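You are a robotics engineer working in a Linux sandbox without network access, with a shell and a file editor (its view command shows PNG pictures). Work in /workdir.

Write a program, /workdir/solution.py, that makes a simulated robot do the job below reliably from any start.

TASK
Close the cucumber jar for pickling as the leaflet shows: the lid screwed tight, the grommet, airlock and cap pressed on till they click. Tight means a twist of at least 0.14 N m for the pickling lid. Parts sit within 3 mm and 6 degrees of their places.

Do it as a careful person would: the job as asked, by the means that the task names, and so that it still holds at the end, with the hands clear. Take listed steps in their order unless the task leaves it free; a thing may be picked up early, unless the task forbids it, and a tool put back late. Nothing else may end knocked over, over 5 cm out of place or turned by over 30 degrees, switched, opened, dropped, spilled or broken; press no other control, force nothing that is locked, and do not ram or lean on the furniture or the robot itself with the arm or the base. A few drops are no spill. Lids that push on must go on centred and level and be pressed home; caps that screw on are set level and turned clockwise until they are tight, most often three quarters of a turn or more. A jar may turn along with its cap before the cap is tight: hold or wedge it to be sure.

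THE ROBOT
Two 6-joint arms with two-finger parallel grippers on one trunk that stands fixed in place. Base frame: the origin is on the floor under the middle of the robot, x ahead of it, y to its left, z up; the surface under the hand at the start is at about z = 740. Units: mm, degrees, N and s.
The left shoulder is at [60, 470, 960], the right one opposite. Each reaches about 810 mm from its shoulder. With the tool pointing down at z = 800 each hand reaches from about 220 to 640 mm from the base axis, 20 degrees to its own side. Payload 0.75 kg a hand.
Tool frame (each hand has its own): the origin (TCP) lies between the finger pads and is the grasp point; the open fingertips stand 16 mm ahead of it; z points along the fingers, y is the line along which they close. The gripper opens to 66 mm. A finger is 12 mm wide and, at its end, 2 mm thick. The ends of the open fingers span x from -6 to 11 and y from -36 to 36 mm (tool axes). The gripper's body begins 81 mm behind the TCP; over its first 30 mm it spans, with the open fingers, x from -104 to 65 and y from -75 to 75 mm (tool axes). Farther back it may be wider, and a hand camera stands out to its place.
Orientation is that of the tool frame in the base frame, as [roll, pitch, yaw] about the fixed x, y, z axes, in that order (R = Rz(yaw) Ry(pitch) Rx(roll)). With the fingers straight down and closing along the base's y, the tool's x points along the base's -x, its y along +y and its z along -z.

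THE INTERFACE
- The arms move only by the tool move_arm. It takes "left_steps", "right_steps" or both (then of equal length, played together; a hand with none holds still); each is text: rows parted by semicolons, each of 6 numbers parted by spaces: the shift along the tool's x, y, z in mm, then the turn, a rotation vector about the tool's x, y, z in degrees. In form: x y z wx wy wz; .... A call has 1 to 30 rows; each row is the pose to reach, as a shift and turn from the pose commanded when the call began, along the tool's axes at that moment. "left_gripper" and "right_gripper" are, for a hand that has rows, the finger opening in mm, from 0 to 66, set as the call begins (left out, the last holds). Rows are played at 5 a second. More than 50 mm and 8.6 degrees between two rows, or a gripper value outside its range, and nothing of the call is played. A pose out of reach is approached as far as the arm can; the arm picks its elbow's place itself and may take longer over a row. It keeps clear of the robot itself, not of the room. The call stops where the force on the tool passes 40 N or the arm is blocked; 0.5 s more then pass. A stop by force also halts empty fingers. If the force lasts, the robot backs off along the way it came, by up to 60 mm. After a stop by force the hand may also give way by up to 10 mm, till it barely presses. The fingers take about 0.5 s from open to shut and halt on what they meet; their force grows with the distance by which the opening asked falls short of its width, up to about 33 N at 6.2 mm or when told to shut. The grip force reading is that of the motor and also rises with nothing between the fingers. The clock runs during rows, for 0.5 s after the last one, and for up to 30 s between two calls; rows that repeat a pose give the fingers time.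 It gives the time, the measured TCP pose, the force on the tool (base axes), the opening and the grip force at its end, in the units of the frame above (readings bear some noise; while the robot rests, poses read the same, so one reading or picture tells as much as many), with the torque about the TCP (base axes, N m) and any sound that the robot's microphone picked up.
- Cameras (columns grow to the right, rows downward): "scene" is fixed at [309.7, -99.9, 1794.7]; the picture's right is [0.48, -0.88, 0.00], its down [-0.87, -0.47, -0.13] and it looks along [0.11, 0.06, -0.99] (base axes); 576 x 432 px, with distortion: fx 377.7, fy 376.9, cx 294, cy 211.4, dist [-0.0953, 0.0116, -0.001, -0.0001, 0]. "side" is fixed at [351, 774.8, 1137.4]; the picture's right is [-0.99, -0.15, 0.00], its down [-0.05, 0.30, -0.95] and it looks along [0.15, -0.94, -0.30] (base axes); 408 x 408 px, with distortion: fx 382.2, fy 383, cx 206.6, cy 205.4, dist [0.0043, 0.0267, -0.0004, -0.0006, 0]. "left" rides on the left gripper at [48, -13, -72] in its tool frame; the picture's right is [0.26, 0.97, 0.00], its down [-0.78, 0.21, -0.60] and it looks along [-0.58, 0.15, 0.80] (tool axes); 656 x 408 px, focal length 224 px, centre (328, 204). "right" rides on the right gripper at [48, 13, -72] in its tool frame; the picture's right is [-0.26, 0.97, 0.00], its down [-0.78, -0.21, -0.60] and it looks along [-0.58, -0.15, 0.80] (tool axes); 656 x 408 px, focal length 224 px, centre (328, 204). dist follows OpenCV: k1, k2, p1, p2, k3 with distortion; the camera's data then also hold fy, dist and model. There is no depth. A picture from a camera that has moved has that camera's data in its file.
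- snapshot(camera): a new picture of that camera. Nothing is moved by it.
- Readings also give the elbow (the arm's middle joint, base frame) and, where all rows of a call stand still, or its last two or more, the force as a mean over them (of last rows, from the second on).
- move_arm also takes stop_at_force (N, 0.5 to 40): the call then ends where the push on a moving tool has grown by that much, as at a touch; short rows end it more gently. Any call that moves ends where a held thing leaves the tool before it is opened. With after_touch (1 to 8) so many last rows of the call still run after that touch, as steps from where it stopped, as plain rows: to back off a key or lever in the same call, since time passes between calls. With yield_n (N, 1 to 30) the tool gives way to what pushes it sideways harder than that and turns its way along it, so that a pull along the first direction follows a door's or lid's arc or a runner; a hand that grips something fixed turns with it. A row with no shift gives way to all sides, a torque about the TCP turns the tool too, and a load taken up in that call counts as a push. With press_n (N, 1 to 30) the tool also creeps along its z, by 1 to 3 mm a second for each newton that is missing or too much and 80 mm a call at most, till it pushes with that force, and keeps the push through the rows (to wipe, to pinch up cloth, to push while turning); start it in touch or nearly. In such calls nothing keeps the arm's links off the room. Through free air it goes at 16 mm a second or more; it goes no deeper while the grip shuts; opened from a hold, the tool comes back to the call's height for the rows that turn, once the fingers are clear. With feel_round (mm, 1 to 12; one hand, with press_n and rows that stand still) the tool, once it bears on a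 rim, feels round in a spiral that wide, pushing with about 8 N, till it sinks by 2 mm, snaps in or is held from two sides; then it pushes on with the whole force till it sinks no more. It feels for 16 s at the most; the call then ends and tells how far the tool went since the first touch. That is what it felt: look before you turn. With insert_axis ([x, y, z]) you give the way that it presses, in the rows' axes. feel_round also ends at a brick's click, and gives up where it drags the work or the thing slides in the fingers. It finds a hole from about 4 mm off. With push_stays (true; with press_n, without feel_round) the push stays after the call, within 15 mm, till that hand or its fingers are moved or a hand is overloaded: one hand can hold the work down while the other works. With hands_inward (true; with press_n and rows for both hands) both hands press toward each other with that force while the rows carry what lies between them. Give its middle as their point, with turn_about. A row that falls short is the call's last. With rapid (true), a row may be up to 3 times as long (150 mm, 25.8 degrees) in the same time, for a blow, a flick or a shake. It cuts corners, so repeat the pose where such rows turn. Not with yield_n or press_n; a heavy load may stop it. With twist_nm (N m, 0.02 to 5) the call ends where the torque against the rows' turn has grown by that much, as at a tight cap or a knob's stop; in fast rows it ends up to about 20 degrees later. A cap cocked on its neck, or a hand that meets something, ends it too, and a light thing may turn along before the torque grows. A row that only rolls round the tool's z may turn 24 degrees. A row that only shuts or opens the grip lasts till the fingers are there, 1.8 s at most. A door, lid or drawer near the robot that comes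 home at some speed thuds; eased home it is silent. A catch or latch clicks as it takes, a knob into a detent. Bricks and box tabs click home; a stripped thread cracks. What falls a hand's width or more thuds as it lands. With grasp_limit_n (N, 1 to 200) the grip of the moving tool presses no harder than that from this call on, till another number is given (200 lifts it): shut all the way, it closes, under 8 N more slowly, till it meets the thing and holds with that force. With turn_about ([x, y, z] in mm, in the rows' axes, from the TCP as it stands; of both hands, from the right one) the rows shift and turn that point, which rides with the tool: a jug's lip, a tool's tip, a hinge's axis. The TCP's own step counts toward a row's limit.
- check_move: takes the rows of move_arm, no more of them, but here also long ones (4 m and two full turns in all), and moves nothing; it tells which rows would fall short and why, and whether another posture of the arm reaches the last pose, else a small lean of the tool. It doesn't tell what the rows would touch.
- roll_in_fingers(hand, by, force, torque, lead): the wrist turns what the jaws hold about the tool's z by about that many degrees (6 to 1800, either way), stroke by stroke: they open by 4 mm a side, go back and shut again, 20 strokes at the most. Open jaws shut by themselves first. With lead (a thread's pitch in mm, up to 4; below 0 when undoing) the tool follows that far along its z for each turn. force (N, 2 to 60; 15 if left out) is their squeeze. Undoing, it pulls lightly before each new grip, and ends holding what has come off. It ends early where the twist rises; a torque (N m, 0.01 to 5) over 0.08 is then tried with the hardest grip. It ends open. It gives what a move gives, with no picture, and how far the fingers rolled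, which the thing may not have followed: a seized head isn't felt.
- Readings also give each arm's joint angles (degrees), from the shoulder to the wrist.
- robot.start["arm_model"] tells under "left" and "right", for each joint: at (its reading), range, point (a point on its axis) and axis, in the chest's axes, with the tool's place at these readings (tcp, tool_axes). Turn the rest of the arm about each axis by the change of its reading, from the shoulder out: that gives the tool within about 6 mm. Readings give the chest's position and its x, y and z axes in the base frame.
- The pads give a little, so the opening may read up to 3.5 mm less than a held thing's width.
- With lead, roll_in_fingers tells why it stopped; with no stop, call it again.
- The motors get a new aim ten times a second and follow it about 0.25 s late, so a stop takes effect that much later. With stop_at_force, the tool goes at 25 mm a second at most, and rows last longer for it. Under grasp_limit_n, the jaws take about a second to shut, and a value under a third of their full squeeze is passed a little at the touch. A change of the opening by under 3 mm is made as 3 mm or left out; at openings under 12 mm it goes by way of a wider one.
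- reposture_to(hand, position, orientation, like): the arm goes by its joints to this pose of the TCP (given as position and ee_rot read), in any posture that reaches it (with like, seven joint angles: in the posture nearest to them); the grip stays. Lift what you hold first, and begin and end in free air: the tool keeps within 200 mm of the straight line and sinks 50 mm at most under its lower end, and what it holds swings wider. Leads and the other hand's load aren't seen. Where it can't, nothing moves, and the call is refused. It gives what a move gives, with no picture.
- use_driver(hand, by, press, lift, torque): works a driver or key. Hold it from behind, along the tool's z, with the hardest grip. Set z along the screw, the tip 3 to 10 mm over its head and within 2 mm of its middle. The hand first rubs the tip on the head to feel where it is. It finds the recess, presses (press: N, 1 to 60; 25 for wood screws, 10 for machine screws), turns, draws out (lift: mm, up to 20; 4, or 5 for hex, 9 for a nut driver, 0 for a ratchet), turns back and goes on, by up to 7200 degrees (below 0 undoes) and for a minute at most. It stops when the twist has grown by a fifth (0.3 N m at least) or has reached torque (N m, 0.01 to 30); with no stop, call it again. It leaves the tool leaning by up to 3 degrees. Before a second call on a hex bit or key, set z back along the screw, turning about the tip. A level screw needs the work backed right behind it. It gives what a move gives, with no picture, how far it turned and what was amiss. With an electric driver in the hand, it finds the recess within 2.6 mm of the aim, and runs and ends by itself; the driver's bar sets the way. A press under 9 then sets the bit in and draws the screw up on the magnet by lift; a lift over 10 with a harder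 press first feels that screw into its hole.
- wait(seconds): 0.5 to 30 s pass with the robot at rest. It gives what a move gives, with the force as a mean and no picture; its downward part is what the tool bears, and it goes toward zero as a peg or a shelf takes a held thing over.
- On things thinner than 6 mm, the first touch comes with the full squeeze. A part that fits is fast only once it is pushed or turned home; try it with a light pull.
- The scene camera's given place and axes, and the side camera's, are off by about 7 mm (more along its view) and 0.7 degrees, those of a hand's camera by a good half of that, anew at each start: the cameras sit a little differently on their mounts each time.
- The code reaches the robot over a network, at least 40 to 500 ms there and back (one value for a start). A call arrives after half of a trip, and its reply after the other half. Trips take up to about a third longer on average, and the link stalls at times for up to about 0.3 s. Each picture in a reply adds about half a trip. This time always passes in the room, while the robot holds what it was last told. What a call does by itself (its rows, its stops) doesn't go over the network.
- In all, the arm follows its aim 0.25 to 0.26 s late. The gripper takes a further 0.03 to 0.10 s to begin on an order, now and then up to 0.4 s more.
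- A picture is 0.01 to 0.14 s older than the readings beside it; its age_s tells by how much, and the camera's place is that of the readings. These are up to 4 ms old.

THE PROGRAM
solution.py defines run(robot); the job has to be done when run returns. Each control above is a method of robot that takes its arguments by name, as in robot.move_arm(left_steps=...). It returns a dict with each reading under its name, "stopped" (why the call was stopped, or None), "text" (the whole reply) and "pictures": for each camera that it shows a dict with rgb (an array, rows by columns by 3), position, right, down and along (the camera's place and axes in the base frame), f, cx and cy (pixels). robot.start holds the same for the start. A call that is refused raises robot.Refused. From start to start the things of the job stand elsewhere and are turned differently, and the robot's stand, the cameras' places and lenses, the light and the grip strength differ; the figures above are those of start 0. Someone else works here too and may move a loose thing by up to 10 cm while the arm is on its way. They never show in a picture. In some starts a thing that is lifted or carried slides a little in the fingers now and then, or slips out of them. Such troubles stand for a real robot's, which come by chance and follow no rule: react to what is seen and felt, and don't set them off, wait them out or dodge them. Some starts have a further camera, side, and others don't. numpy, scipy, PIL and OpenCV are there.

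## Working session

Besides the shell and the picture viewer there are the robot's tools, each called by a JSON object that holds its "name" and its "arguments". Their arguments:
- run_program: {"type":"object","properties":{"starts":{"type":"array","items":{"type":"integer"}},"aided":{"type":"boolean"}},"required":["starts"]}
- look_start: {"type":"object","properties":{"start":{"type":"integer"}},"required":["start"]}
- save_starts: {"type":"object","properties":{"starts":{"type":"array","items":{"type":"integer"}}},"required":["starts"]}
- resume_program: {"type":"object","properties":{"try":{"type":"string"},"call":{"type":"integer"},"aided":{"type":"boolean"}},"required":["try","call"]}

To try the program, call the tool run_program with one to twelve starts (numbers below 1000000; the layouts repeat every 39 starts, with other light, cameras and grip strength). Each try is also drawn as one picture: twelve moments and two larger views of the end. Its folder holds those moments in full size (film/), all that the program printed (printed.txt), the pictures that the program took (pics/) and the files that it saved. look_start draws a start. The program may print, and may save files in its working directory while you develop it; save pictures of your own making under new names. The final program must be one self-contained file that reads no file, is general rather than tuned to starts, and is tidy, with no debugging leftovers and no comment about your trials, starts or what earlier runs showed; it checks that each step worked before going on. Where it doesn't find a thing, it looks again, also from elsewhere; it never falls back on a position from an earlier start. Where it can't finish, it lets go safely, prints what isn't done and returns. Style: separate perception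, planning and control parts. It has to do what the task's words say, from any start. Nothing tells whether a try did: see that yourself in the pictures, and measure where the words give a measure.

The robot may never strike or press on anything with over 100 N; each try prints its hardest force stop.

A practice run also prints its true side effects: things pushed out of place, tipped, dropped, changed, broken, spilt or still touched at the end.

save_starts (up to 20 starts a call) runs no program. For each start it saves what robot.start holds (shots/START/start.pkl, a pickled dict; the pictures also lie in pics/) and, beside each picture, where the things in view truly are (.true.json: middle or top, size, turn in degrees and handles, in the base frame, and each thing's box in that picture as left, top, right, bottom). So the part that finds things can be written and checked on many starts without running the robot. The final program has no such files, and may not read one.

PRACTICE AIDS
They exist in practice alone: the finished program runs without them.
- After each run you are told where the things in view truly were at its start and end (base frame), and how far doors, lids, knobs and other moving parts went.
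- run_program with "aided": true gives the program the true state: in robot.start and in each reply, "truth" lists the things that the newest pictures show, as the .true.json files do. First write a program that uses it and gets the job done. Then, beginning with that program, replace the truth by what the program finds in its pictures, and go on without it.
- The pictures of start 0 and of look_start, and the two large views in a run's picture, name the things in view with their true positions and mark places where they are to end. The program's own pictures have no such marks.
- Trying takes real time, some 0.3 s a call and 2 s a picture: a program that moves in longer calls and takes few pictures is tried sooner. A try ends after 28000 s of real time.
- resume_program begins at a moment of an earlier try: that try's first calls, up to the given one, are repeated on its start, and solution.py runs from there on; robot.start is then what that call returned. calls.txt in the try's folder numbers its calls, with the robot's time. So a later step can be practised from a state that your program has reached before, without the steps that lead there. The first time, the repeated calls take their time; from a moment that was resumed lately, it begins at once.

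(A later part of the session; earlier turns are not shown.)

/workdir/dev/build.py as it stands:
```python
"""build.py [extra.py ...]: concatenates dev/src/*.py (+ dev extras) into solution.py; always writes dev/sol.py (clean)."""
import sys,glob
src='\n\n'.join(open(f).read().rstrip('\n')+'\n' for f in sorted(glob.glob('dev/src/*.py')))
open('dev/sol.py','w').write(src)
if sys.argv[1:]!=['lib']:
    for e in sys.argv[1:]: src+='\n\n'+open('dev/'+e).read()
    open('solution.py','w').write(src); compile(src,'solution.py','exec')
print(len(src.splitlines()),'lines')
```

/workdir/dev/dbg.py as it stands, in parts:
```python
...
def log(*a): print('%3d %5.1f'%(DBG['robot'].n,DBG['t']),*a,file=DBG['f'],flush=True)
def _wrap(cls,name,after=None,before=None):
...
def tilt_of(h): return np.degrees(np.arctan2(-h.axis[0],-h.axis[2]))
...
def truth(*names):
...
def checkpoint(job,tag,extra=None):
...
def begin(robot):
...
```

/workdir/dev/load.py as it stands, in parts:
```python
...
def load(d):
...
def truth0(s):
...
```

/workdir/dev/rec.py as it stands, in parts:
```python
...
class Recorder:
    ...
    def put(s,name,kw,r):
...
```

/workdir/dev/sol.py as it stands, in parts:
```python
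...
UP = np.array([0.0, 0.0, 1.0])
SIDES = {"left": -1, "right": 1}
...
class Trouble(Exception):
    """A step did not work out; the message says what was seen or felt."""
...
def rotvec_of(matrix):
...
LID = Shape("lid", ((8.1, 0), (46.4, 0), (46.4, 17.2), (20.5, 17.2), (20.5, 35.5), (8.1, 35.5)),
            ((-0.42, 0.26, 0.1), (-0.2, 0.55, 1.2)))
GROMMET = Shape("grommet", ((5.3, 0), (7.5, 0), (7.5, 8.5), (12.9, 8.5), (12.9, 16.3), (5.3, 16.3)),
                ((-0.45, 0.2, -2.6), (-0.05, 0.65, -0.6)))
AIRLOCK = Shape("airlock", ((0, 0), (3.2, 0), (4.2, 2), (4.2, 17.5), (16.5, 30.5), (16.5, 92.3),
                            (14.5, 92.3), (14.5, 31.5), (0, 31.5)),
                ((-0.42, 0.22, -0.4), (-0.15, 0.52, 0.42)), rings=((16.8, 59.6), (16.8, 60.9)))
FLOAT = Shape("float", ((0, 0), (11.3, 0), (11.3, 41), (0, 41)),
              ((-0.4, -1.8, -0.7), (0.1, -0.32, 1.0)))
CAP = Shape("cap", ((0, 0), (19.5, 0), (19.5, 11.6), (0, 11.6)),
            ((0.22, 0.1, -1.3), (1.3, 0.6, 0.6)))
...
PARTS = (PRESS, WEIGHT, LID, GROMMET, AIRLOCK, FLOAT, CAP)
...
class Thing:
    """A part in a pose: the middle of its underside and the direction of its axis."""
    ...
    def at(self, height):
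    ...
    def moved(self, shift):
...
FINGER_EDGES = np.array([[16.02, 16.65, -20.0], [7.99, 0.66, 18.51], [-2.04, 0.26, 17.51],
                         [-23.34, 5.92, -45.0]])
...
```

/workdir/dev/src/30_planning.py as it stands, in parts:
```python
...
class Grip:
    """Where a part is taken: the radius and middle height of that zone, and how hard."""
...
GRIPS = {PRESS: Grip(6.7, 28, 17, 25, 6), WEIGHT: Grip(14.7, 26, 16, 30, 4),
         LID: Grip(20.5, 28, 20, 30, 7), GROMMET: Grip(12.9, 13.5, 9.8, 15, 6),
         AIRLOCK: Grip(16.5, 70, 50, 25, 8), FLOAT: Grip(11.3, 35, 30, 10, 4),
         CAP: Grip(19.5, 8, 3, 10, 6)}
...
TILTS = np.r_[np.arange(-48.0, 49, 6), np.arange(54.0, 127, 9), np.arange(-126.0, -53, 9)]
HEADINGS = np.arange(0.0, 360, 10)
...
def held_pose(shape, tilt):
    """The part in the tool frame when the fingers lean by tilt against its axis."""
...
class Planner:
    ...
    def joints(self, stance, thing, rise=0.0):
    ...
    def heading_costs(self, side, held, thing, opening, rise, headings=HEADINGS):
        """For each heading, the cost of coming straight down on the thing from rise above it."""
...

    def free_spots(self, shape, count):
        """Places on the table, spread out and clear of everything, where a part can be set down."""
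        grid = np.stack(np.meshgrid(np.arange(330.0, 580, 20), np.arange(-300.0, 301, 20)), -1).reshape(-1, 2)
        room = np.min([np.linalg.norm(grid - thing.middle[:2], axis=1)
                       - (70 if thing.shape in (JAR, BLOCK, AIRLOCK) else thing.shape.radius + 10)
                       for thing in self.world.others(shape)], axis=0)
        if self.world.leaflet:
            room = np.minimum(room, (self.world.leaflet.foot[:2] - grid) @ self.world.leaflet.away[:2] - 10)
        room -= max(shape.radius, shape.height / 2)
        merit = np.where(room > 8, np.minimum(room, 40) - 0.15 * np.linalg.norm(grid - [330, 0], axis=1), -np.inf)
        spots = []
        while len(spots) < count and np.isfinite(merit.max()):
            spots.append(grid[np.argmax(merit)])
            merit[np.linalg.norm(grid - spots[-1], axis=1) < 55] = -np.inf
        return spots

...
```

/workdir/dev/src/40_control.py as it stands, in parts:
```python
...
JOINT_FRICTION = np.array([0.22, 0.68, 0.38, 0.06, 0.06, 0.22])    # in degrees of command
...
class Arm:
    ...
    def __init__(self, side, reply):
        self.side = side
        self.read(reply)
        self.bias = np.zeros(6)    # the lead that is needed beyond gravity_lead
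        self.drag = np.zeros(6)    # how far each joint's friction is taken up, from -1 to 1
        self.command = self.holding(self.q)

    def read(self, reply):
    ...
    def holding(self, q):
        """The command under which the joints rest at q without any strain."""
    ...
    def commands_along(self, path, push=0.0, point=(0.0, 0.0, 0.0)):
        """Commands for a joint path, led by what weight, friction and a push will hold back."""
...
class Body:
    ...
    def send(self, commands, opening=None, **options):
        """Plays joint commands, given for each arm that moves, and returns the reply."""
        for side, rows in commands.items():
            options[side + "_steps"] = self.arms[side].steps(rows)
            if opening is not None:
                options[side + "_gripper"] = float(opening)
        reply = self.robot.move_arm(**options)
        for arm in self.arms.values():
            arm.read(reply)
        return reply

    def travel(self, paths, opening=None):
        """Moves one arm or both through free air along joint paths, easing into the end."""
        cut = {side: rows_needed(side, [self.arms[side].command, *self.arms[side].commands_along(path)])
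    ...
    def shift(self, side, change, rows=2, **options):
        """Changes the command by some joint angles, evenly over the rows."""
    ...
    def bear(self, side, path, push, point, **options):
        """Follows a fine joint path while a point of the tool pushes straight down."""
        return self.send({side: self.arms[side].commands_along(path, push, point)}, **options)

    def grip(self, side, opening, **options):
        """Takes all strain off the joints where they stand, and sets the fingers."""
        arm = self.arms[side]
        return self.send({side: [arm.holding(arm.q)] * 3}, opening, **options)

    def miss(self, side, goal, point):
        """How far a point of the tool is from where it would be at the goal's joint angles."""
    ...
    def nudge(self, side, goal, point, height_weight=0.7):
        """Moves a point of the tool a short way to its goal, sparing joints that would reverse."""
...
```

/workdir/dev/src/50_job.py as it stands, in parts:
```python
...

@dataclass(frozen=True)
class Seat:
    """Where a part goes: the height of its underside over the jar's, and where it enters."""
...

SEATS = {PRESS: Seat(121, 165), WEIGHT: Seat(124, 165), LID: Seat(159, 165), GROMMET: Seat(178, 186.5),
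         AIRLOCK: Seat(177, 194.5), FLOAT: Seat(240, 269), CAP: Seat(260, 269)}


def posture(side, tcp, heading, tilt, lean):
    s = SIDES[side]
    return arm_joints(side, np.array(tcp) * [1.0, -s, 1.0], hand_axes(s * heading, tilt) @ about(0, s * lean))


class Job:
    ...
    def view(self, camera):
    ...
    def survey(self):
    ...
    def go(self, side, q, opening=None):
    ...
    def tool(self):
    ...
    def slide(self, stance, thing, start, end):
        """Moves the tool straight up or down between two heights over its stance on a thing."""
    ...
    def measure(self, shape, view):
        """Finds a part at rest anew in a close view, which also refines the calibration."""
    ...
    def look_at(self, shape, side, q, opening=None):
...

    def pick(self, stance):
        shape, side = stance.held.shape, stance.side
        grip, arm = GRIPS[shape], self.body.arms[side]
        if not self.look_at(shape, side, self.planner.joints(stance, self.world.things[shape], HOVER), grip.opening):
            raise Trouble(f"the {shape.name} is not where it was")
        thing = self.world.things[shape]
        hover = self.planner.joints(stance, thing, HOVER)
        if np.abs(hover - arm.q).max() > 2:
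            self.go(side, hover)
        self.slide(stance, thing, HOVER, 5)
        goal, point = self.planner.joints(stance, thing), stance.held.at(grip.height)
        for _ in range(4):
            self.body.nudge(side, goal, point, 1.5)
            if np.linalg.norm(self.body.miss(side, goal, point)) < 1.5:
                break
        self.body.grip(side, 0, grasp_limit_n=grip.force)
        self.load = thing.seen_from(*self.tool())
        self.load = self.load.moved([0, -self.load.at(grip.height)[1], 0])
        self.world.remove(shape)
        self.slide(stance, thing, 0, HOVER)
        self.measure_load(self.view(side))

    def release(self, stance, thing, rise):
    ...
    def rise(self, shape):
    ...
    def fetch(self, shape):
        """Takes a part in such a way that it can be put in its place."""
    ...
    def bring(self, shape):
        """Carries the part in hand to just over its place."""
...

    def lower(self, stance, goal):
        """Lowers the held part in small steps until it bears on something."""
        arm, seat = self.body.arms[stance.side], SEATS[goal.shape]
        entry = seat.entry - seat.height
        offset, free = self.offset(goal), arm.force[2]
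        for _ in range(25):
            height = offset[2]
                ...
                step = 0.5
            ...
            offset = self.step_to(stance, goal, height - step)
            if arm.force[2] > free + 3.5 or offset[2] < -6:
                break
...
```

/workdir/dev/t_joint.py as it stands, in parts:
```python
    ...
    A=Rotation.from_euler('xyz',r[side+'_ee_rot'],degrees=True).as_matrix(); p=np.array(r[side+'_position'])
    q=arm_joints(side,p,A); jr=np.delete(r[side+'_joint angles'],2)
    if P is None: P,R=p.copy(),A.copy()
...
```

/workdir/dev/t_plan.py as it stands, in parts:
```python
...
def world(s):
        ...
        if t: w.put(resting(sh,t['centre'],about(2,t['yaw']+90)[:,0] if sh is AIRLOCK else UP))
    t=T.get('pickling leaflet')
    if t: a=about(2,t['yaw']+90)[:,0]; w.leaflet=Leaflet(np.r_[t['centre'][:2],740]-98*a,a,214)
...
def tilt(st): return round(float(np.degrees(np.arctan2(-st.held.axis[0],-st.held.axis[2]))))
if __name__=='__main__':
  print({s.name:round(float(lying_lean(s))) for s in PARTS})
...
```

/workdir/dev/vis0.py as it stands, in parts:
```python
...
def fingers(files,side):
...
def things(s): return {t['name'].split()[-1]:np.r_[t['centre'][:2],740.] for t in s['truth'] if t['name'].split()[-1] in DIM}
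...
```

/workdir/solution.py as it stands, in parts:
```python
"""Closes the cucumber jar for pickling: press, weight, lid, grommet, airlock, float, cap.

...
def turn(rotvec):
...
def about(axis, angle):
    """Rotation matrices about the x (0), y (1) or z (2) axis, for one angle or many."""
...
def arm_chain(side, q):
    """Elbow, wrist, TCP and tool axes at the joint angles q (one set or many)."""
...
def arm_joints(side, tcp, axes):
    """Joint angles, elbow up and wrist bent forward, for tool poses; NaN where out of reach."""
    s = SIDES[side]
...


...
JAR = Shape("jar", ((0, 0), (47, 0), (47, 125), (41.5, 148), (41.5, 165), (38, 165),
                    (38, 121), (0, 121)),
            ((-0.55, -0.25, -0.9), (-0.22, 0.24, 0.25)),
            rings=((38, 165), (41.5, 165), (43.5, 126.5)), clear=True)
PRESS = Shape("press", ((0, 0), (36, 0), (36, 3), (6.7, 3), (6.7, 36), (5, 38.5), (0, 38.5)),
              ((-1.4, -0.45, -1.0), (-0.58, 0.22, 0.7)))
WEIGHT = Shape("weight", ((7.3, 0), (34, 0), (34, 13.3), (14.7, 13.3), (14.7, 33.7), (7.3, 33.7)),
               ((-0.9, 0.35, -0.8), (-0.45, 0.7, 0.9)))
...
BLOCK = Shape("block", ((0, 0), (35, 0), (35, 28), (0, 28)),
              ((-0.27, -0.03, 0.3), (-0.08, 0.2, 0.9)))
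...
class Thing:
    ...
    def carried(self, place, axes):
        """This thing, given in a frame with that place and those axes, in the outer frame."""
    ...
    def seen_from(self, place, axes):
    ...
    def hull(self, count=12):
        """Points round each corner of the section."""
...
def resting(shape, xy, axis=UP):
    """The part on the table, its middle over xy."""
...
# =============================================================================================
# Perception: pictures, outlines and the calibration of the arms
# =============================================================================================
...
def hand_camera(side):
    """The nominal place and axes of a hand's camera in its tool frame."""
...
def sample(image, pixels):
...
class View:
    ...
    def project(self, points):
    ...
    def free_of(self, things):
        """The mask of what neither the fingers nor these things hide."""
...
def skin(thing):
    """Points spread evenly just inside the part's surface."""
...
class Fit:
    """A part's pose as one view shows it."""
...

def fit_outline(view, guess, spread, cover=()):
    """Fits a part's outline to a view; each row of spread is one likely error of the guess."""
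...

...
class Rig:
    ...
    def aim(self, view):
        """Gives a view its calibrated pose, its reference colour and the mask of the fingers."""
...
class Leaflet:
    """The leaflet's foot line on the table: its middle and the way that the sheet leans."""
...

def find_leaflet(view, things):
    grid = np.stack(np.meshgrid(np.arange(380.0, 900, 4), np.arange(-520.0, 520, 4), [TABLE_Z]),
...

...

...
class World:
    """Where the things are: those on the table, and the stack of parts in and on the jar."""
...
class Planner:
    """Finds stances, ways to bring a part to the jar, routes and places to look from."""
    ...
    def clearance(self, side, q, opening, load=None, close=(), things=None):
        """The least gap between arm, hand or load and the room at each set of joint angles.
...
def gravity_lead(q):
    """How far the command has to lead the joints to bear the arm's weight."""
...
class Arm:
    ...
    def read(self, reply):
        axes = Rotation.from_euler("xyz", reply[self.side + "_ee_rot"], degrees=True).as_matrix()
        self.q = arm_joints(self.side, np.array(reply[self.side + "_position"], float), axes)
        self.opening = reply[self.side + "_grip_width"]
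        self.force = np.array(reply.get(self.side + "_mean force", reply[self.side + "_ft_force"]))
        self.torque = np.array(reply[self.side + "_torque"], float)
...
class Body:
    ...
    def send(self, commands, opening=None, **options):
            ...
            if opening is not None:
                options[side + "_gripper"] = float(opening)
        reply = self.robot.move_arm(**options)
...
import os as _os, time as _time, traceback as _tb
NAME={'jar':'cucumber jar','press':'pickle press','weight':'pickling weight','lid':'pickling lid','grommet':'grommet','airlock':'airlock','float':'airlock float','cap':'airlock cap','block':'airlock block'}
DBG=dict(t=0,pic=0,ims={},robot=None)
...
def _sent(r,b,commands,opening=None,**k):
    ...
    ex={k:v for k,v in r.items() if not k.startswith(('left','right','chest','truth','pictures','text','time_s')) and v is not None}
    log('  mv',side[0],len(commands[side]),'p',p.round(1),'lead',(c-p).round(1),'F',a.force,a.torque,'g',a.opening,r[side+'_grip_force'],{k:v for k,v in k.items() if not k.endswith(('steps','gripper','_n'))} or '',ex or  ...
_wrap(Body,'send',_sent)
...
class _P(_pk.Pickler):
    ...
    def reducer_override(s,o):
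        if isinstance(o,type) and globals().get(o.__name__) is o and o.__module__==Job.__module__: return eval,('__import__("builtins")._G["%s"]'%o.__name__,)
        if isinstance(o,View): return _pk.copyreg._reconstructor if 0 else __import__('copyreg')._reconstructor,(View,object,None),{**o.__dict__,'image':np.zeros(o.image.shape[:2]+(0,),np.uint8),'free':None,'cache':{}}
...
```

View /tmp/m.png

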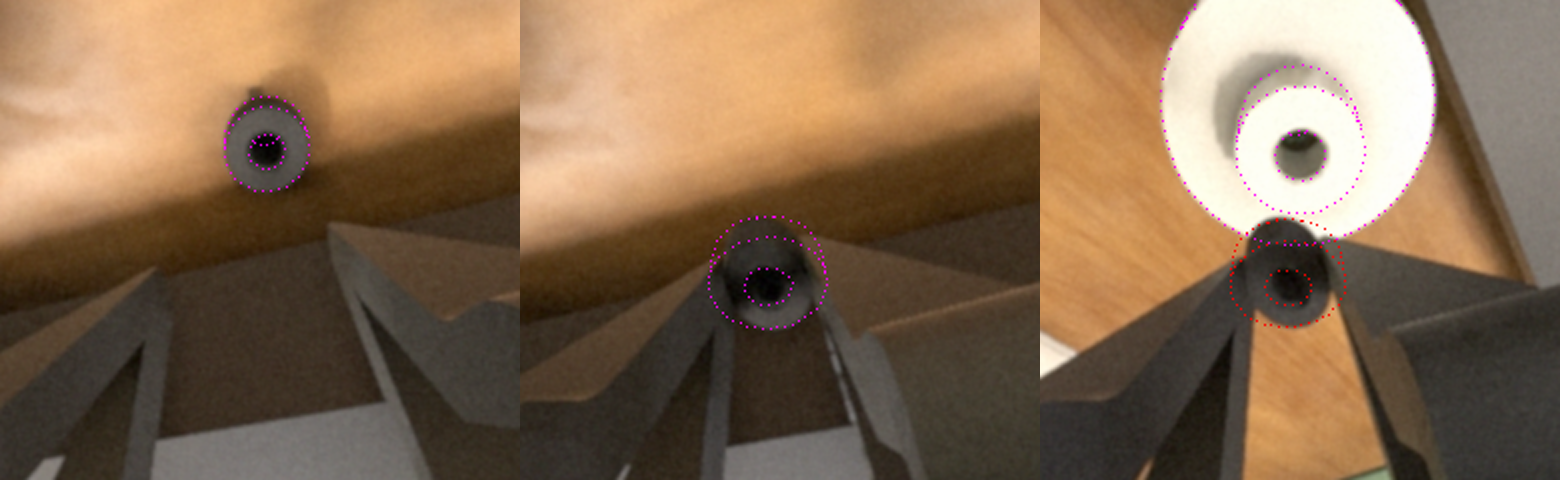

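```bash
cd /workdir && python3 - <<'E'
s=open('dev/src/40_control.py').read()
s=s.replace('''        for arm in self.arms.values():
            arm.read(reply)
        return reply
''','''        for arm in self.arms.values():
            arm.read(reply)
        for side in commands if reply["stopped"] else ():
            self.arms[side].restart()
        return reply
''')
s=s.replace('''        self.drag = np.zeros(6)    # how far each joint's friction is taken up, from -1 to 1
        self.command = self.holding(self.q)
''','''        self.restart()

    def restart(self):
        """At the start and after a stop, the arm is commanded to stay where it is."""
        self.command = self.holding(self.q)
        self.drag = np.zeros(6)    # how far each joint's friction is taken up, from -1 to 1
''')
s=s.replace('''    def grip(self, side, opening, **options):
        """Takes all strain off the joints where they stand, and sets the fingers."""
        arm = self.arms[side]
        return self.send({side: [arm.holding(arm.q)] * 3}, opening, **options)
''','''    def relax(self, side):
        """Takes all strain off the joints where they stand."""
        arm = self.arms[side]
        self.shift(side, arm.holding(arm.q) - arm.command, 3)

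    def grip(self, side, opening, rows=2, **options):
        arm = self.arms[side]
        if np.abs(arm.holding(arm.q) - arm.command)[1] > 2 * JOINT_FRICTION[1]:
            self.relax(side)
        self.send({side: [arm.holding(arm.q)] * rows}, opening, **options)
''')
s=s.replace('''        """Follows a fine joint path while a point of the tool pushes straight down."""
        return self.send({side: self.arms[side].commands_along(path, push, point)}, **options)
''','''        """Follows a fine joint path while a point of the tool pushes straight down."""
        arm = self.arms[side]
        commands = arm.commands_along(path, push, point)
        return self.send({side: [(arm.command + commands[0]) / 2, *commands]}, **options)
''')
open('dev/src/40_control.py','w').write(s)

s=open('dev/src/30_planning.py').read()
s=s.replace("LID: Grip(20.5, 28, 20, 30, 7), GROMMET: Grip(12.9, 13.5, 9.8, 15, 6)","LID: Grip(20.5, 28, 20, 60, 7), GROMMET: Grip(12.9, 13.5, 9.8, 4, 6)")
s=s.replace("AIRLOCK: Grip(16.5, 70, 50, 25, 8)","AIRLOCK: Grip(16.5, 70, 50, 30, 8)")
s=s.replace('''@dataclass(frozen=True)
class Stance:''','''def pressed_pose(shape, axis):
    """The part in the tool frame, with this axis, when the fingertips touch the middle of its top."""
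    tips = FINGER_EDGES[1:3] * [1, 0, 1]
    shares = np.exp(-tips @ axis)
    return Thing(shape, shares @ tips / shares.sum() - shape.height * axis, axis)


@dataclass(frozen=True)
class Stance:''')
s=s.replace('''    def free_spots(self''','''    def stroke(self, lid, side):
        """The stance to begin a clockwise stroke on the lid with, and the angle that it allows."""
        options = []
        for arm, tilt in product(SIDES, TILTS[np.abs(TILTS) < 50]):
            held = held_pose(LID, tilt)
            costs = self.heading_costs(arm, held, lid, GRIPS[LID].opening, 25)
            q = self.joints(Stance(arm, held, HEADINGS), lid)
            smooth = (np.abs(q - np.roll(q, 1, axis=0)).max(axis=1) < 25) & (np.roll(costs, 1) < 9)
            for start in np.flatnonzero(costs < 9):
                steps = np.argmin(np.r_[smooth[start - np.arange(16)], False])
                if steps > 1:
                    mean = costs[start - np.arange(steps + 1)].mean()
                    cost = 30 / steps + (tilt / 20)**2 + 0.5 * mean + (arm != side)
                    options.append((Stance(arm, held, HEADINGS[start], cost), 10.0 * steps))
        if not options:
            raise Trouble("neither arm can turn the lid")
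        return min(options, key=lambda option: option[0].cost)

    def free_spots(self''')
open('dev/src/30_planning.py','w').write(s)

s=open('dev/src/50_job.py').read()
s=s.replace('''        goal, point = self.planner.joints(stance, thing), stance.held.at(grip.height)
        for _ in range(4):
            self.body.nudge(side, goal, point, 1.5)
            if np.linalg.norm(self.body.miss(side, goal, point)) < 1.5:
                break
        self.body.grip(side, 0, grasp_limit_n=grip.force)
''','''        self.close_on(stance, thing)
''')
s=s.replace('''    def pick(self, stance):''','''    def close_on(self, stance, thing):
        grip = GRIPS[thing.shape]
        goal, point = self.planner.joints(stance, thing), stance.held.at(grip.height)
        for _ in range(4):
            self.body.nudge(stance.side, goal, point, 1.5)
            if np.linalg.norm(self.body.miss(stance.side, goal, point) / [1.5, 1.5, 2]) < 1:
                break
        self.body.grip(stance.side, 0, 4 if grip.force > 8 else 8, grasp_limit_n=grip.force)

    def pick(self, stance):''')
s=s.replace("if arm.force[2] > free + 3.5 or offset[2] < -6:","if arm.force[2] > free + 3.5 or offset[2] < lowest:")
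s=s.replace("def lower(self, stance, goal):","def lower(self, stance, goal, lowest=-6.0):")
s+='''
    def lay_in(self, shape, lowest=-6.0):
        self.fetch(shape)
        stance, goal = self.bring(shape)
        offset = self.lower(stance, goal, lowest)
        return stance, goal.moved(offset * UP)

    def let_go(self, stance, thing):
        self.release(stance, thing, self.rise(thing.shape) + 10)
        self.world.stack.append(thing.shape)
        self.look_at(thing.shape, stance.side, self.body.arms[stance.side].q)

    def swing(self, stance, lid, angle, push, step=7.5, **options):
        """Turns the tool about the lid's axis, following the thread; tells how far it got."""
        angles = np.linspace(0, angle, int(np.ceil(abs(angle) / step)) + 1)[1:]
        turned = replace(stance, heading=stance.heading + angles)
        path = self.planner.joints(turned, lid, np.minimum(angles, 0) * THREAD_PITCH / 360)
        before = self.tool()[1]
        reply = self.body.bear(stance.side, path, push, stance.held.at(GRIPS[LID].height), **options)
        return rotvec_of(self.tool()[1] @ before.T)[2], reply["stopped"]

    def screw(self):
        world = self.world
        stance, span = self.planner.stroke(world.things[LID], self.working)
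        side, arm = stance.side, self.body.arms[stance.side]
        self.go(side, self.planner.joints(stance, world.things[LID], 25), GRIPS[LID].opening)
        total = 0.0
        while total > -1100:
            self.measure(LID, self.view(side))
            lid = world.things[LID]
            self.body.travel({side: [self.planner.joints(stance, lid, 5)]})
            self.close_on(stance, lid)
            angle, stopped = self.swing(stance, lid, 12 - span if span > 60 else -span, 6, twist_nm=0.14)
            total += angle
            lid = lid.moved(angle * THREAD_PITCH / 360 * UP)
            turned = replace(stance, heading=stance.heading + angle)
            tight = False
            if stopped:
                self.swing(turned, lid, -12, 14, 3)
                tight = arm.torque[2] > 0.24
                turned = replace(turned, heading=turned.heading - 12)
            self.body.grip(side, GRIPS[LID].opening)
            world.put(lid)
            if tight:
                self.slide(turned, lid, 0, 50)
                self.look_at(LID, side, arm.q)
                return
            headings = np.linspace(turned.heading, stance.heading, int(span / 10) + 1)
            self.body.travel({side: [self.planner.joints(turned, lid, 8),
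                                     *self.planner.joints(replace(stance, heading=headings), lid, 20)]})
        raise Trouble("the lid does not get tight")

    def shove(self, point, pushes):
        """Pushes straight down, harder each time, until there is a click."""
        side = self.working
        q = self.body.arms[side].q
        clicked = any("click" in self.body.bear(side, [q] * 3, push, point)["text"] for push in pushes)
        self.body.relax(side)
        return clicked

    def press_home(self, stance, opening):
        shape, side = stance.held.shape, stance.side
        thing, arm = self.world.things[shape], self.body.arms[side]
        stance = replace(stance, held=pressed_pose(shape, stance.held.axis))
        point = stance.held.at(shape.height)
        self.go(side, self.planner.joints(stance, thing, 22), opening)
        self.slide(stance, thing, 22, 8)
        free = arm.force[2]
        for _ in range(8):
            height = -self.body.miss(side, self.planner.joints(stance, thing), point)[2]
            self.body.nudge(side, self.planner.joints(stance, thing, height - 3.5), point)
            if arm.force[2] > free + 3.5:
                break
        clicked = self.shove(point, (9, 13, 17, 21, 25, 29, 33))
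        self.slide(stance, thing, 0, 45)
        self.look_at(shape, side, arm.q, 50)
        return clicked
'''
s=s.replace("def posture(side","THREAD_PITCH = 6.0\n\n\ndef posture(side")
s=s.replace("GROMMET: Seat(178, 186.5)","GROMMET: Seat(179.5, 186.5)").replace("FLOAT: Seat(240, 269)","FLOAT: Seat(241, 269)")
open('dev/src/50_job.py','w').write(s)
E
cat >> dev/dbg.py <<'E'
_wrap(Job,'swing',lambda r,*a,**k:log('    swung',r[0].round(0)))
_wrap(Planner,'stroke',lambda r,*a:log('STROKE',r[0].side,'tilt %.0f head %.0f cost %.1f'%(tilt_of(r[0].held),r[0].heading,r[0].cost),r[1]))
E
cat > dev/exp.py <<'E'
def run(robot):
    j=Job(begin(robot)); j.survey()
    for sh in PARTS:
        checkpoint(j,sh.name)
        st,thing=j.lay_in(sh,1.5 if sh is FLOAT else -6); truth('jar',sh.name)
        if sh is AIRLOCK: ok=j.shove(j.load.foot,(9,13,17,21,25,29)); log('CLICK',ok); truth('jar',sh.name)
        j.let_go(st,thing); truth('jar','press',sh.name)
        if sh is LID: j.screw(); truth('jar','press','weight',sh.name)
        if sh in (GROMMET,CAP): log('CLICK',j.press_home(st,15 if sh is GROMMET else 6)); truth('jar',sh.name)
    checkpoint(j,'end')
E
python3 dev/build.py rec.py dbg.py exp.py; python3 dev/summ.py 2>/dev/null | cut -c1-60 | head -42
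```

```text
1630 lines
0 ['scene', 'right', 'left', 'side'] [ 309.7  -99.9 1794.7] 
     jar [415, -274, 822] [94, 94, 165] | press [490, 63, 75
1 ['scene', 'right', 'left', 'side'] [ 177.6 -189.6 1747.9] 
     jar [407, -173, 822] [94, 94, 165] | press [351, -27, 7
2 ['scene', 'right', 'left', 'side'] [ 240.3  -58.5 1748.2] 
     jar [510, -69, 822] [94, 94, 165] | press [268, -89, 75
3 ['scene', 'right', 'left', 'side'] [ 452.9  150.7 1857.3] 
     jar [441, 18, 822] [94, 94, 165] | press [330, 205, 759
4 ['scene', 'right', 'left', 'side'] [   6.5  -63.5 1834.7] 
     jar [353, -89, 822] [94, 94, 165] | press [291, 83, 759
5 ['scene', 'right', 'left', 'side'] [ 137.9 -269.2 2113.3] 
     jar [336, -29, 822] [94, 94, 165] | press [465, -36, 75
6 ['scene', 'right', 'left', 'side'] [ -90.  -262.4 2075.7] 
     jar [423, -154, 822] [94, 94, 165] | press [280, 58, 75
7 ['scene', 'right', 'left', 'side'] [ 102.2    8.9 1778.1] 
     jar [496, -53, 822] [94, 94, 165] | press [263, 69, 759
8 ['scene', 'right', 'left', 'side'] [  24.2 -176.2 1771. ] 
     jar [360, -204, 822] [94, 94, 165] | press [304, -3, 75
9 ['scene', 'right', 'left', 'side'] [ 183.9 -157.4 1770.6] 
     jar [337, -137, 822] [94, 94, 165] | press [362, 14, 75
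10 ['scene', 'right', 'left', 'side'] [ 240.5  199.4 1787.8]
     jar [572, -77, 822] [94, 94, 165] | press [552, 41, 759
11 ['scene', 'right', 'left', 'side'] [ 237.1   92.2 1796.8]
     jar [402, 122, 822] [94, 94, 165] | press [452, 319, 75
12 ['scene', 'right', 'left', 'side'] [ 624.8   -3.9 1784.5]
     jar [386, -48, 822] [94, 94, 165] | press [421, 75, 759
13 ['scene', 'right', 'left', 'side'] [  95.6  -36.1 1703.3]
     jar [534, -187, 822] [94, 94, 165] | press [324, 0, 759
14 ['scene', 'right', 'left', 'side'] [ 502.2   11.2 1785.7]
     jar [338, 18, 822] [94, 94, 165] | press [257, 306, 759
15 ['scene', 'right', 'left', 'side'] [ 206.3   99.  1847.4]
     jar [346, -51, 822] [94, 94, 165] | press [511, 351, 75
16 ['scene', 'right', 'left', 'side'] [  83.   -98.3 1768.9]
     jar [238, -20, 822] [94, 94, 165] | press [307, -182, 7
17 ['scene', 'right', 'left', 'side'] [ 168.6   -2.2 1742.8]
     jar [360, -140, 822] [94, 94, 165] | press [322, -275, 
18 ['scene', 'right', 'left', 'side'] [ 475.5  -37.  1838.2]
     jar [335, -132, 822] [94, 94, 165] | press [335, 269, 7
19 ['scene', 'right', 'left', 'side'] [ 727.4  133.8 2074. ]
     jar [487, -190, 822] [94, 94, 165] | press [293, 35, 75
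20 ['scene', 'right', 'left', 'side'] [ 426.4 -248.6 1725. ]
     jar [449, -92, 822] [94, 94, 165] | press [329, 14, 759
```

```bash
cd /workdir && cat > dev/mock.py <<'E'
"""Offline smoke test: crude kinematic robot, perception replaced by truth. python3 dev/mock.py 0 1 2 [-v]"""
import sys,os,pickle,traceback,time,io
sys.path.insert(0,'dev'); from load import *
G={'__name__':'solution'}; exec(compile(open('solution.py').read(),'solution.py','exec'),G); globals().update({k:v for k,v in G.items() if not k.startswith('__')})
NM={'cucumber jar':JAR,'pickle press':PRESS,'pickling weight':WEIGHT,'pickling lid':LID,'grommet':GROMMET,'airlock':AIRLOCK,'airlock float':FLOAT,'airlock cap':CAP,'airlock block':BLOCK}
SEATZ={PRESS:862,WEIGHT:865.5,LID:899,GROMMET:920,AIRLOCK:918,FLOAT:950,CAP:1001}
class Mock:
    class Refused(Exception): pass
    def __init__(s,n):
        s.start=pickle.load(open(f'shots/{n}/start.pkl','rb')); T=truth0(n); s.t=0; s.calls=0; s.pics=0; s.things={}; s.rnd=np.random.default_rng(n)
        for k,sh in NM.items():
            if k in T:
                t=T[k]; ax=about(2,t['yaw']+90)[:,0] if t.get('tilt',0)>45 else UP
                s.things[sh]=resting(sh,t['centre'],ax)
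        L=T.get('pickling leaflet'); aw=about(2,L['yaw']+90)[:,0] if L else None
        s.leaflet=Leaflet(np.r_[L['centre'][:2],740]-aw*75,aw,210.) if L else None
        s.q={};s.P={};s.R={};s.g={};s.held={};s.F={};s.tq={};s.turn=0;s.clicked=set();s.hit=set()
        for side in SIDES:
            q=np.delete(s.start[side+'_joint angles'],2); s.q[side]=q; s.P[side],s.R[side]=arm_chain(side,q+gravity_lead(q))[2:]; s.g[side]=66.; s.held[side]=None; s.F[side]=np.zeros(3); s.tq[side]=np.zeros(3)
    def on(s,t): return np.linalg.norm(t.foot[:2]-s.things[JAR].foot[:2])<20 and t.shape is not JAR
    def move_arm(s,**k):
        s.calls+=1; stop=None; text=''; n=0
        for side in SIDES:
            if side+'_steps' not in k: continue
            rows=np.array([r.split() for r in k[side+'_steps'].split(';')],float); n=len(rows); assert n<=30 and np.isfinite(rows).all(),'rows'
            d=np.vstack([np.zeros(6),rows]); Rs=turn(d[:,3:]); rel=rotvec_of(np.swapaxes(Rs[:-1],1,2)@Rs[1:])
            if np.linalg.norm(np.diff(d[:,:3],axis=0),axis=1).max()>50 or np.linalg.norm(rel,axis=1).max()>8.6: raise s.Refused('row too long %s %s'%(np.linalg.norm(np.diff(d[:,:3],axis=0),axis=1).max(),np.linalg.norm(rel,axis=1).max()))
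            tcp,ax=arm_chain(side,s.q[side])[2:]
            if side+'_gripper' in k:
                g=k[side+'_gripper']; assert 0<=g<=66; h=s.held[side]
                if h and g>s.g[side]+1:
                    t=s.things[h.shape]; s.held[side]=None
                    if s.on(t): s.things[h.shape]=Thing(h.shape,np.r_[t.foot[:2],s.seat(h.shape)])
                    else: s.things[h.shape]=resting(h.shape,t.middle,UP if t.axis[2]>.9 else t.axis)
                if not s.held[side]:
                    was=s.g[side]; s.g[side]=g
                    for sh,t in s.things.items():
                        if sh in GRIPS and g<2*GRIPS[sh].radius-3<was and np.linalg.norm(t.at(GRIPS[sh].height)-tcp-ax@[2.5,0,12])<9.5 and not (s.held[side] and sh is PRESS):
                            s.held[side]=t.seen_from(tcp,ax); s.g[side]=2*GRIPS[sh].radius-1
            P0,R0=s.P[side],s.R[side]
            for row in rows:
                s.P[side],s.R[side]=P0+R0@row[:3],R0@turn(row[3:]); c=arm_joints(side,s.P[side],s.R[side]); assert np.isfinite(c).all(),'out of reach'
                c=c-gravity_lead(s.q[side]*.3+c*.7)+s.rnd.normal(size=6)*[.05,.05,.1,.12,.12,.1]; q0=s.q[side]; q=np.clip(q0,c-JOINT_FRICTION,c+JOINT_FRICTION)
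                tcp,ax=arm_chain(side,q)[2:]; h=s.held[side]; depth=0; top=None
                if h:
                    t=h.carried(tcp,ax); depth=s.seat(h.shape)-t.foot[2] if s.on(t) else 740-t.hull()[...,2].min(); top=h.shape
                elif s.g[side]<30:
                    tip=tcp+ax@[3,0,18]; st=[t for t in s.things.values() if s.on(t) and np.linalg.norm(tip[:2]-t.foot[:2])<35 and s.g[side]<2*GRIPS[t.shape].radius-3]
                    if st: t=max(st,key=lambda t:t.at(t.shape.height)[2]); depth=t.at(t.shape.height)[2]-tip[2]; top=t.shape
                s.F[side]=np.zeros(3); s.tq[side]=np.zeros(3)
                if depth>0:
                    s.F[side]=UP*min(depth*(2 if depth<8 else 1),38); q=arm_joints(side,tcp+depth*UP,ax) if depth<4 else (q0 if top is not LID else arm_joints(side,tcp+depth*UP,ax))
                    if top in (GROMMET,AIRLOCK,CAP) and s.F[side][2]>16 and top not in s.clicked and (top is AIRLOCK or not h): s.clicked.add(top); text='sound: click'
                s.q[side]=q
                if h:
                    s.things[h.shape]=t=h.carried(*arm_chain(side,q)[2:])
                    if h.shape is LID and s.on(t) and t.foot[2]<902:
                        s.turn=min(s.turn-rotvec_of(arm_chain(side,q)[3]@arm_chain(side,q0)[3].T)[2],440)
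                        if s.turn==440:
                            s.tq[side]=UP*.32
                            if 'twist_nm' in k: stop='torque'; s.P[side],s.R[side]=arm_chain(side,q+gravity_lead(q))[2:]; break
                pl=s.planner
                others=[t for t in s.things.values() if not (h and t.shape is h.shape)]
                gap=pl.clearance(side,q[None],s.g[side],None,(),others)[0]
                if gap<-4.5: s.hit.add((s.calls,round(gap)))
        s.t+=.2*n+.8
        return s.reply(stop,text)
    def seat(s,sh): return SEATZ[sh]-(max(s.turn,0)/55 if sh is LID else 1.5*(sh in s.clicked))
    def reply(s,stop=None,text=''):
        r=dict(stopped=stop,text=text,time_s=s.t,pictures={})
        if text: r['sound']='click'
        for side in SIDES:
            tcp,ax=arm_chain(side,s.q[side])[2:]
            r.update({side+'_position':tcp,side+'_ee_rot':Rotation.from_matrix(ax).as_euler('xyz',degrees=True),side+'_grip_width':s.g[side],side+'_grip_force':20.*bool(s.held[side]),side+'_ft_force':s.F[side],side+'_torque':s.tq[side]})
        return r
    def snapshot(s,camera):
        s.pics+=1; s.t+=.6; p=dict(s.start['pictures'][camera])
        if camera in SIDES:
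            tcp,ax=arm_chain(camera,s.q[camera])[2:]; pl,A=hand_camera(camera); A=ax@A; p.update(position=tcp+ax@pl,right=A[:,0],down=A[:,1],along=A[:,2])
        return dict(pictures={camera:p},truth=[])
M=[None]
def calibrate(w,views):
    for c in w.rig.values: w.rig.wood[c]=np.zeros(3,np.float32)
    for v in views: w.rig.aim(v)
    w.things.update(M[0].things); w.leaflet=M[0].leaflet; M[0].planner=Planner(w)
def fit(view,guess,spread,cover=()):
    t=M[0].things[guess.shape]; vis=np.mean(sample(view.free_of(cover),view.project(skin(t))[None]))
    if vis<.4 and view.camera in SIDES: M[0].hit.add((M[0].calls,guess.shape.name,round(vis,2)))
    return Fit(t,.9*(np.linalg.norm(t.middle-guess.middle)<15),.9,.9,np.eye(3))
def search(w,shape,views,axes,*a,**k): w.put(M[0].things[shape]); return True
World.calibrate=calibrate; World.sight=lambda *a,**k:None; World.adjust=lambda *a,**k:None; World.search=search; G['fit_outline']=fit; G['find_leaflet']=lambda *a:M[0].leaflet
if '_fit' in G: G['checkpoint']=lambda *a:None
cv2.imwrite=lambda *a:None
if __name__=='__main__':
  a=[x for x in sys.argv[1:] if x!='-v']
  for n in (range(39) if a==['all'] else map(int,a)):
    os.chdir('/workdir'); m=M[0]=Mock(n); m.planner=Planner(World()); os.makedirs('/tmp/mock/%d'%n,exist_ok=True); os.chdir('/tmp/mock/%d'%n); t0=time.time(); msg='ok'
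    try: G['run'](m)
    except Exception as e: msg=repr(e)+' '+' < '.join('%s:%d'%(f.name,f.lineno) for f in traceback.extract_tb(e.__traceback__)[::-1][:7] if f.name!='g')
    print(n,msg,'sim %.0f calls %d pics %d cpu %.0f'%(m.t,m.calls,m.pics,time.time()-t0),'on',sum(m.on(t) for t in m.things.values()),'clicks',len(m.clicked),'turn %.0f'%m.turn,sorted(m.hit,key=lambda h:h[0])[:8],flush=True)
E
python3 dev/mock.py 2 4 9 12
```

```text
2 Refused('row too long 12.81805695103591 83.85569420140769') move_arm:27 < call:1553 < send:1195 < grip:1239 < screw:1504 < run:1628 sim 277 calls 139 pics 41 cpu 3 on 2 clicks 0 turn 436 []
4 ok sim 345 calls 182 pics 63 cpu 5 on 6 clicks 2 turn 440 [(34, 'jar', np.float32(0.27)), (54, 'jar', np.float32(0.28)), (137, 'airlock', np.float32(0.0)), (143, 'lid', np.float32(0.39))]
9 ok sim 397 calls 201 pics 67 cpu 8 on 7 clicks 3 turn 440 [(44, 'jar', np.float32(0.38))]
12 ok sim 333 calls 177 pics 63 cpu 5 on 7 clicks 3 turn 440 []
```

```bash
cd /workdir && grep -E "STROKE|swung" /tmp/mock/2/log.txt; tail -5 /tmp/mock/2/log.txt | cut -c1-200; awk '$1>=126 && $1<=150' /tmp/mock/4/log.txt | cut -c1-150
```

```text
109 148.2 STROKE right tilt 18 head 90 cost 4.4 100.0
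115 160.0     swung -88.0
123 174.0     swung -88.0
130 186.8     swung -88.0
137 199.6     swung -88.0
144 212.4     swung -88.0
151 225.2     swung -88.0
158 238.2     swung -88.0
165 251.2     swung -87.0
172 264.2     swung -88.0
179 277.2     swung -4.0
176 271.0   mv r 3 p [497.5 -84.  931. ] lead [-1.  -1.  -9.6] F [0. 0. 0.] [0. 0. 0.] g 55.0 0.0  
177 272.2   mv r 2 p [497.3 -83.9 923.1] lead [-1.  -1.2 -7.6] F [0. 0. 0.] [0. 0. 0.] g 55.0 0.0  
178 273.8   mv r 4 p [497.1 -84.5 922.9] lead [0.3 0.6 0.2] F [0. 0. 0.] [0. 0. 0.] g 0.0 0.0  
179 277.2   mv r 13 p [498.  -85.1 918.6] lead [ -4.9   2.5 -11.4] F [ 0.    0.   12.06] [0. 0. 0.] g 0.0 0.0 {'twist_nm': 0.14} 
179 277.2     swung -4.0
126 191.6   mv r 3 p [ 261.8 -304.8  822.8] lead [2.5 2.1 4.5] F [0. 0. 0.] [0. 0. 0.] g 24.8 20.0  
127 191.6 held [-0.07  0.81  0.12] [ 0.11 -0.   -0.99]
128 195.0   mv r 10 p [342.4 -94.9 977.1] lead [ 0.8  1.2 -4.3] F [0. 0. 0.] [0. 0. 0.] g 24.8 20.0  
130 196.8   mv r 2 p [342.1 -95.  977.2] lead [ 0.1  0.1 -0.6] F [0. 0. 0.] [0. 0. 0.] g 24.8 20.0  
131 198.2   mv r 3 p [342.2 -94.7 963.8] lead [-0.9 -1.3 -8.2] F [0. 0. 0.] [0. 0. 0.] g 24.8 20.0  
132 199.4   mv r 2 p [342.2 -94.9 959. ] lead [-0.8 -1.3 -6.4] F [0. 0. 0.] [0. 0. 0.] g 24.8 20.0  
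132 199.4     off [-0.2 -0.1 11.4]
133 200.6   mv r 2 p [342.3 -95.6 955.5] lead [-0.7 -0.5 -6.3] F [0. 0. 0.] [0. 0. 0.] g 24.8 20.0  
133 200.6     off [-0.  -0.8  7.9]
134 201.8   mv r 2 p [342.4 -94.6 952.2] lead [-1.2 -0.6 -6.3] F [0. 0. 0.] [0. 0. 0.] g 24.8 20.0  
134 201.8     off [0.2 0.3 4.7]
135 203.0   mv r 2 p [341.4 -94.3 948.7] lead [-0.3 -1.4 -6.1] F [0. 0. 0.] [0. 0. 0.] g 24.8 20.0  
135 203.0     off [-0.9  0.7  1.1]
136 204.2   mv r 2 p [343.2 -95.4 948.1] lead [-1.1 -0.9 -8.9] F [0.   0.   4.43] [0. 0. 0.] g 24.8 20.0  
136 204.2     off [ 1.1 -0.7  0.5]
137 204.2 TRUTH
138 206.0   mv r 2 p [343.  -95.8 948.1] lead [ 0.2  0.4 -0. ] F [0. 0. 0.] [0. 0. 0.] g 37.8 0.0  
139 207.4   mv r 3 p [342.5 -95.6 986.2] lead [0.2 1.3 7.9] F [0. 0. 0.] [0. 0. 0.] g 37.8 0.0  
141 207.4 TRUTH
142 210.0   mv r 3 p [342.5 -93.3 979.5] lead [ 0.7 -1.3 -3.6] F [0. 0. 0.] [0. 0. 0.] g 15.0 0.0  
143 211.4   mv r 3 p [343.2 -94.4 962.5] lead [-0.4 -1.7 -7.9] F [0. 0. 0.] [0. 0. 0.] g 15.0 0.0  
144 212.6   mv r 2 p [343.1 -95.3 957.5] lead [-0.3 -1.2 -6. ] F [0. 0. 0.] [0. 0. 0.] g 15.0 0.0  
145 213.8   mv r 2 p [342.6 -94.4 954.5] lead [-0.  -1.  -6.5] F [0. 0. 0.] [0. 0. 0.] g 15.0 0.0  
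146 215.0   mv r 2 p [343.2 -94.5 953.9] lead [ 0.1 -1.4 -9.1] F [0.   0.   4.28] [0. 0. 0.] g 15.0 0.0  
147 216.6   mv r 4 p [343.2 -94.5 953.9] lead [ -2.4  -3.2 -17.3] F [0.   0.   8.46] [0. 0. 0.] g 15.0 0.0  
148 218.2   mv r 4 p [343.2 -94.5 953.9] lead [ -3.1  -4.1 -22. ] F [ 0.    0.   14.66] [0. 0. 0.] g 15.0 0.0  
149 219.8   mv r 4 p [343.2 -94.5 953.9] lead [ -3.8  -5.1 -26.7] F [ 0.    0.   20.01] [0. 0. 0.] g 15.0 0.0  {'sound': 'click'}
150 221.2   mv r 3 p [343.2 -94.5 953.9] lead [ 0.  0. -0.] F [0.   0.   0.17] [0. 0. 0.] g 15.0 0.0  
```

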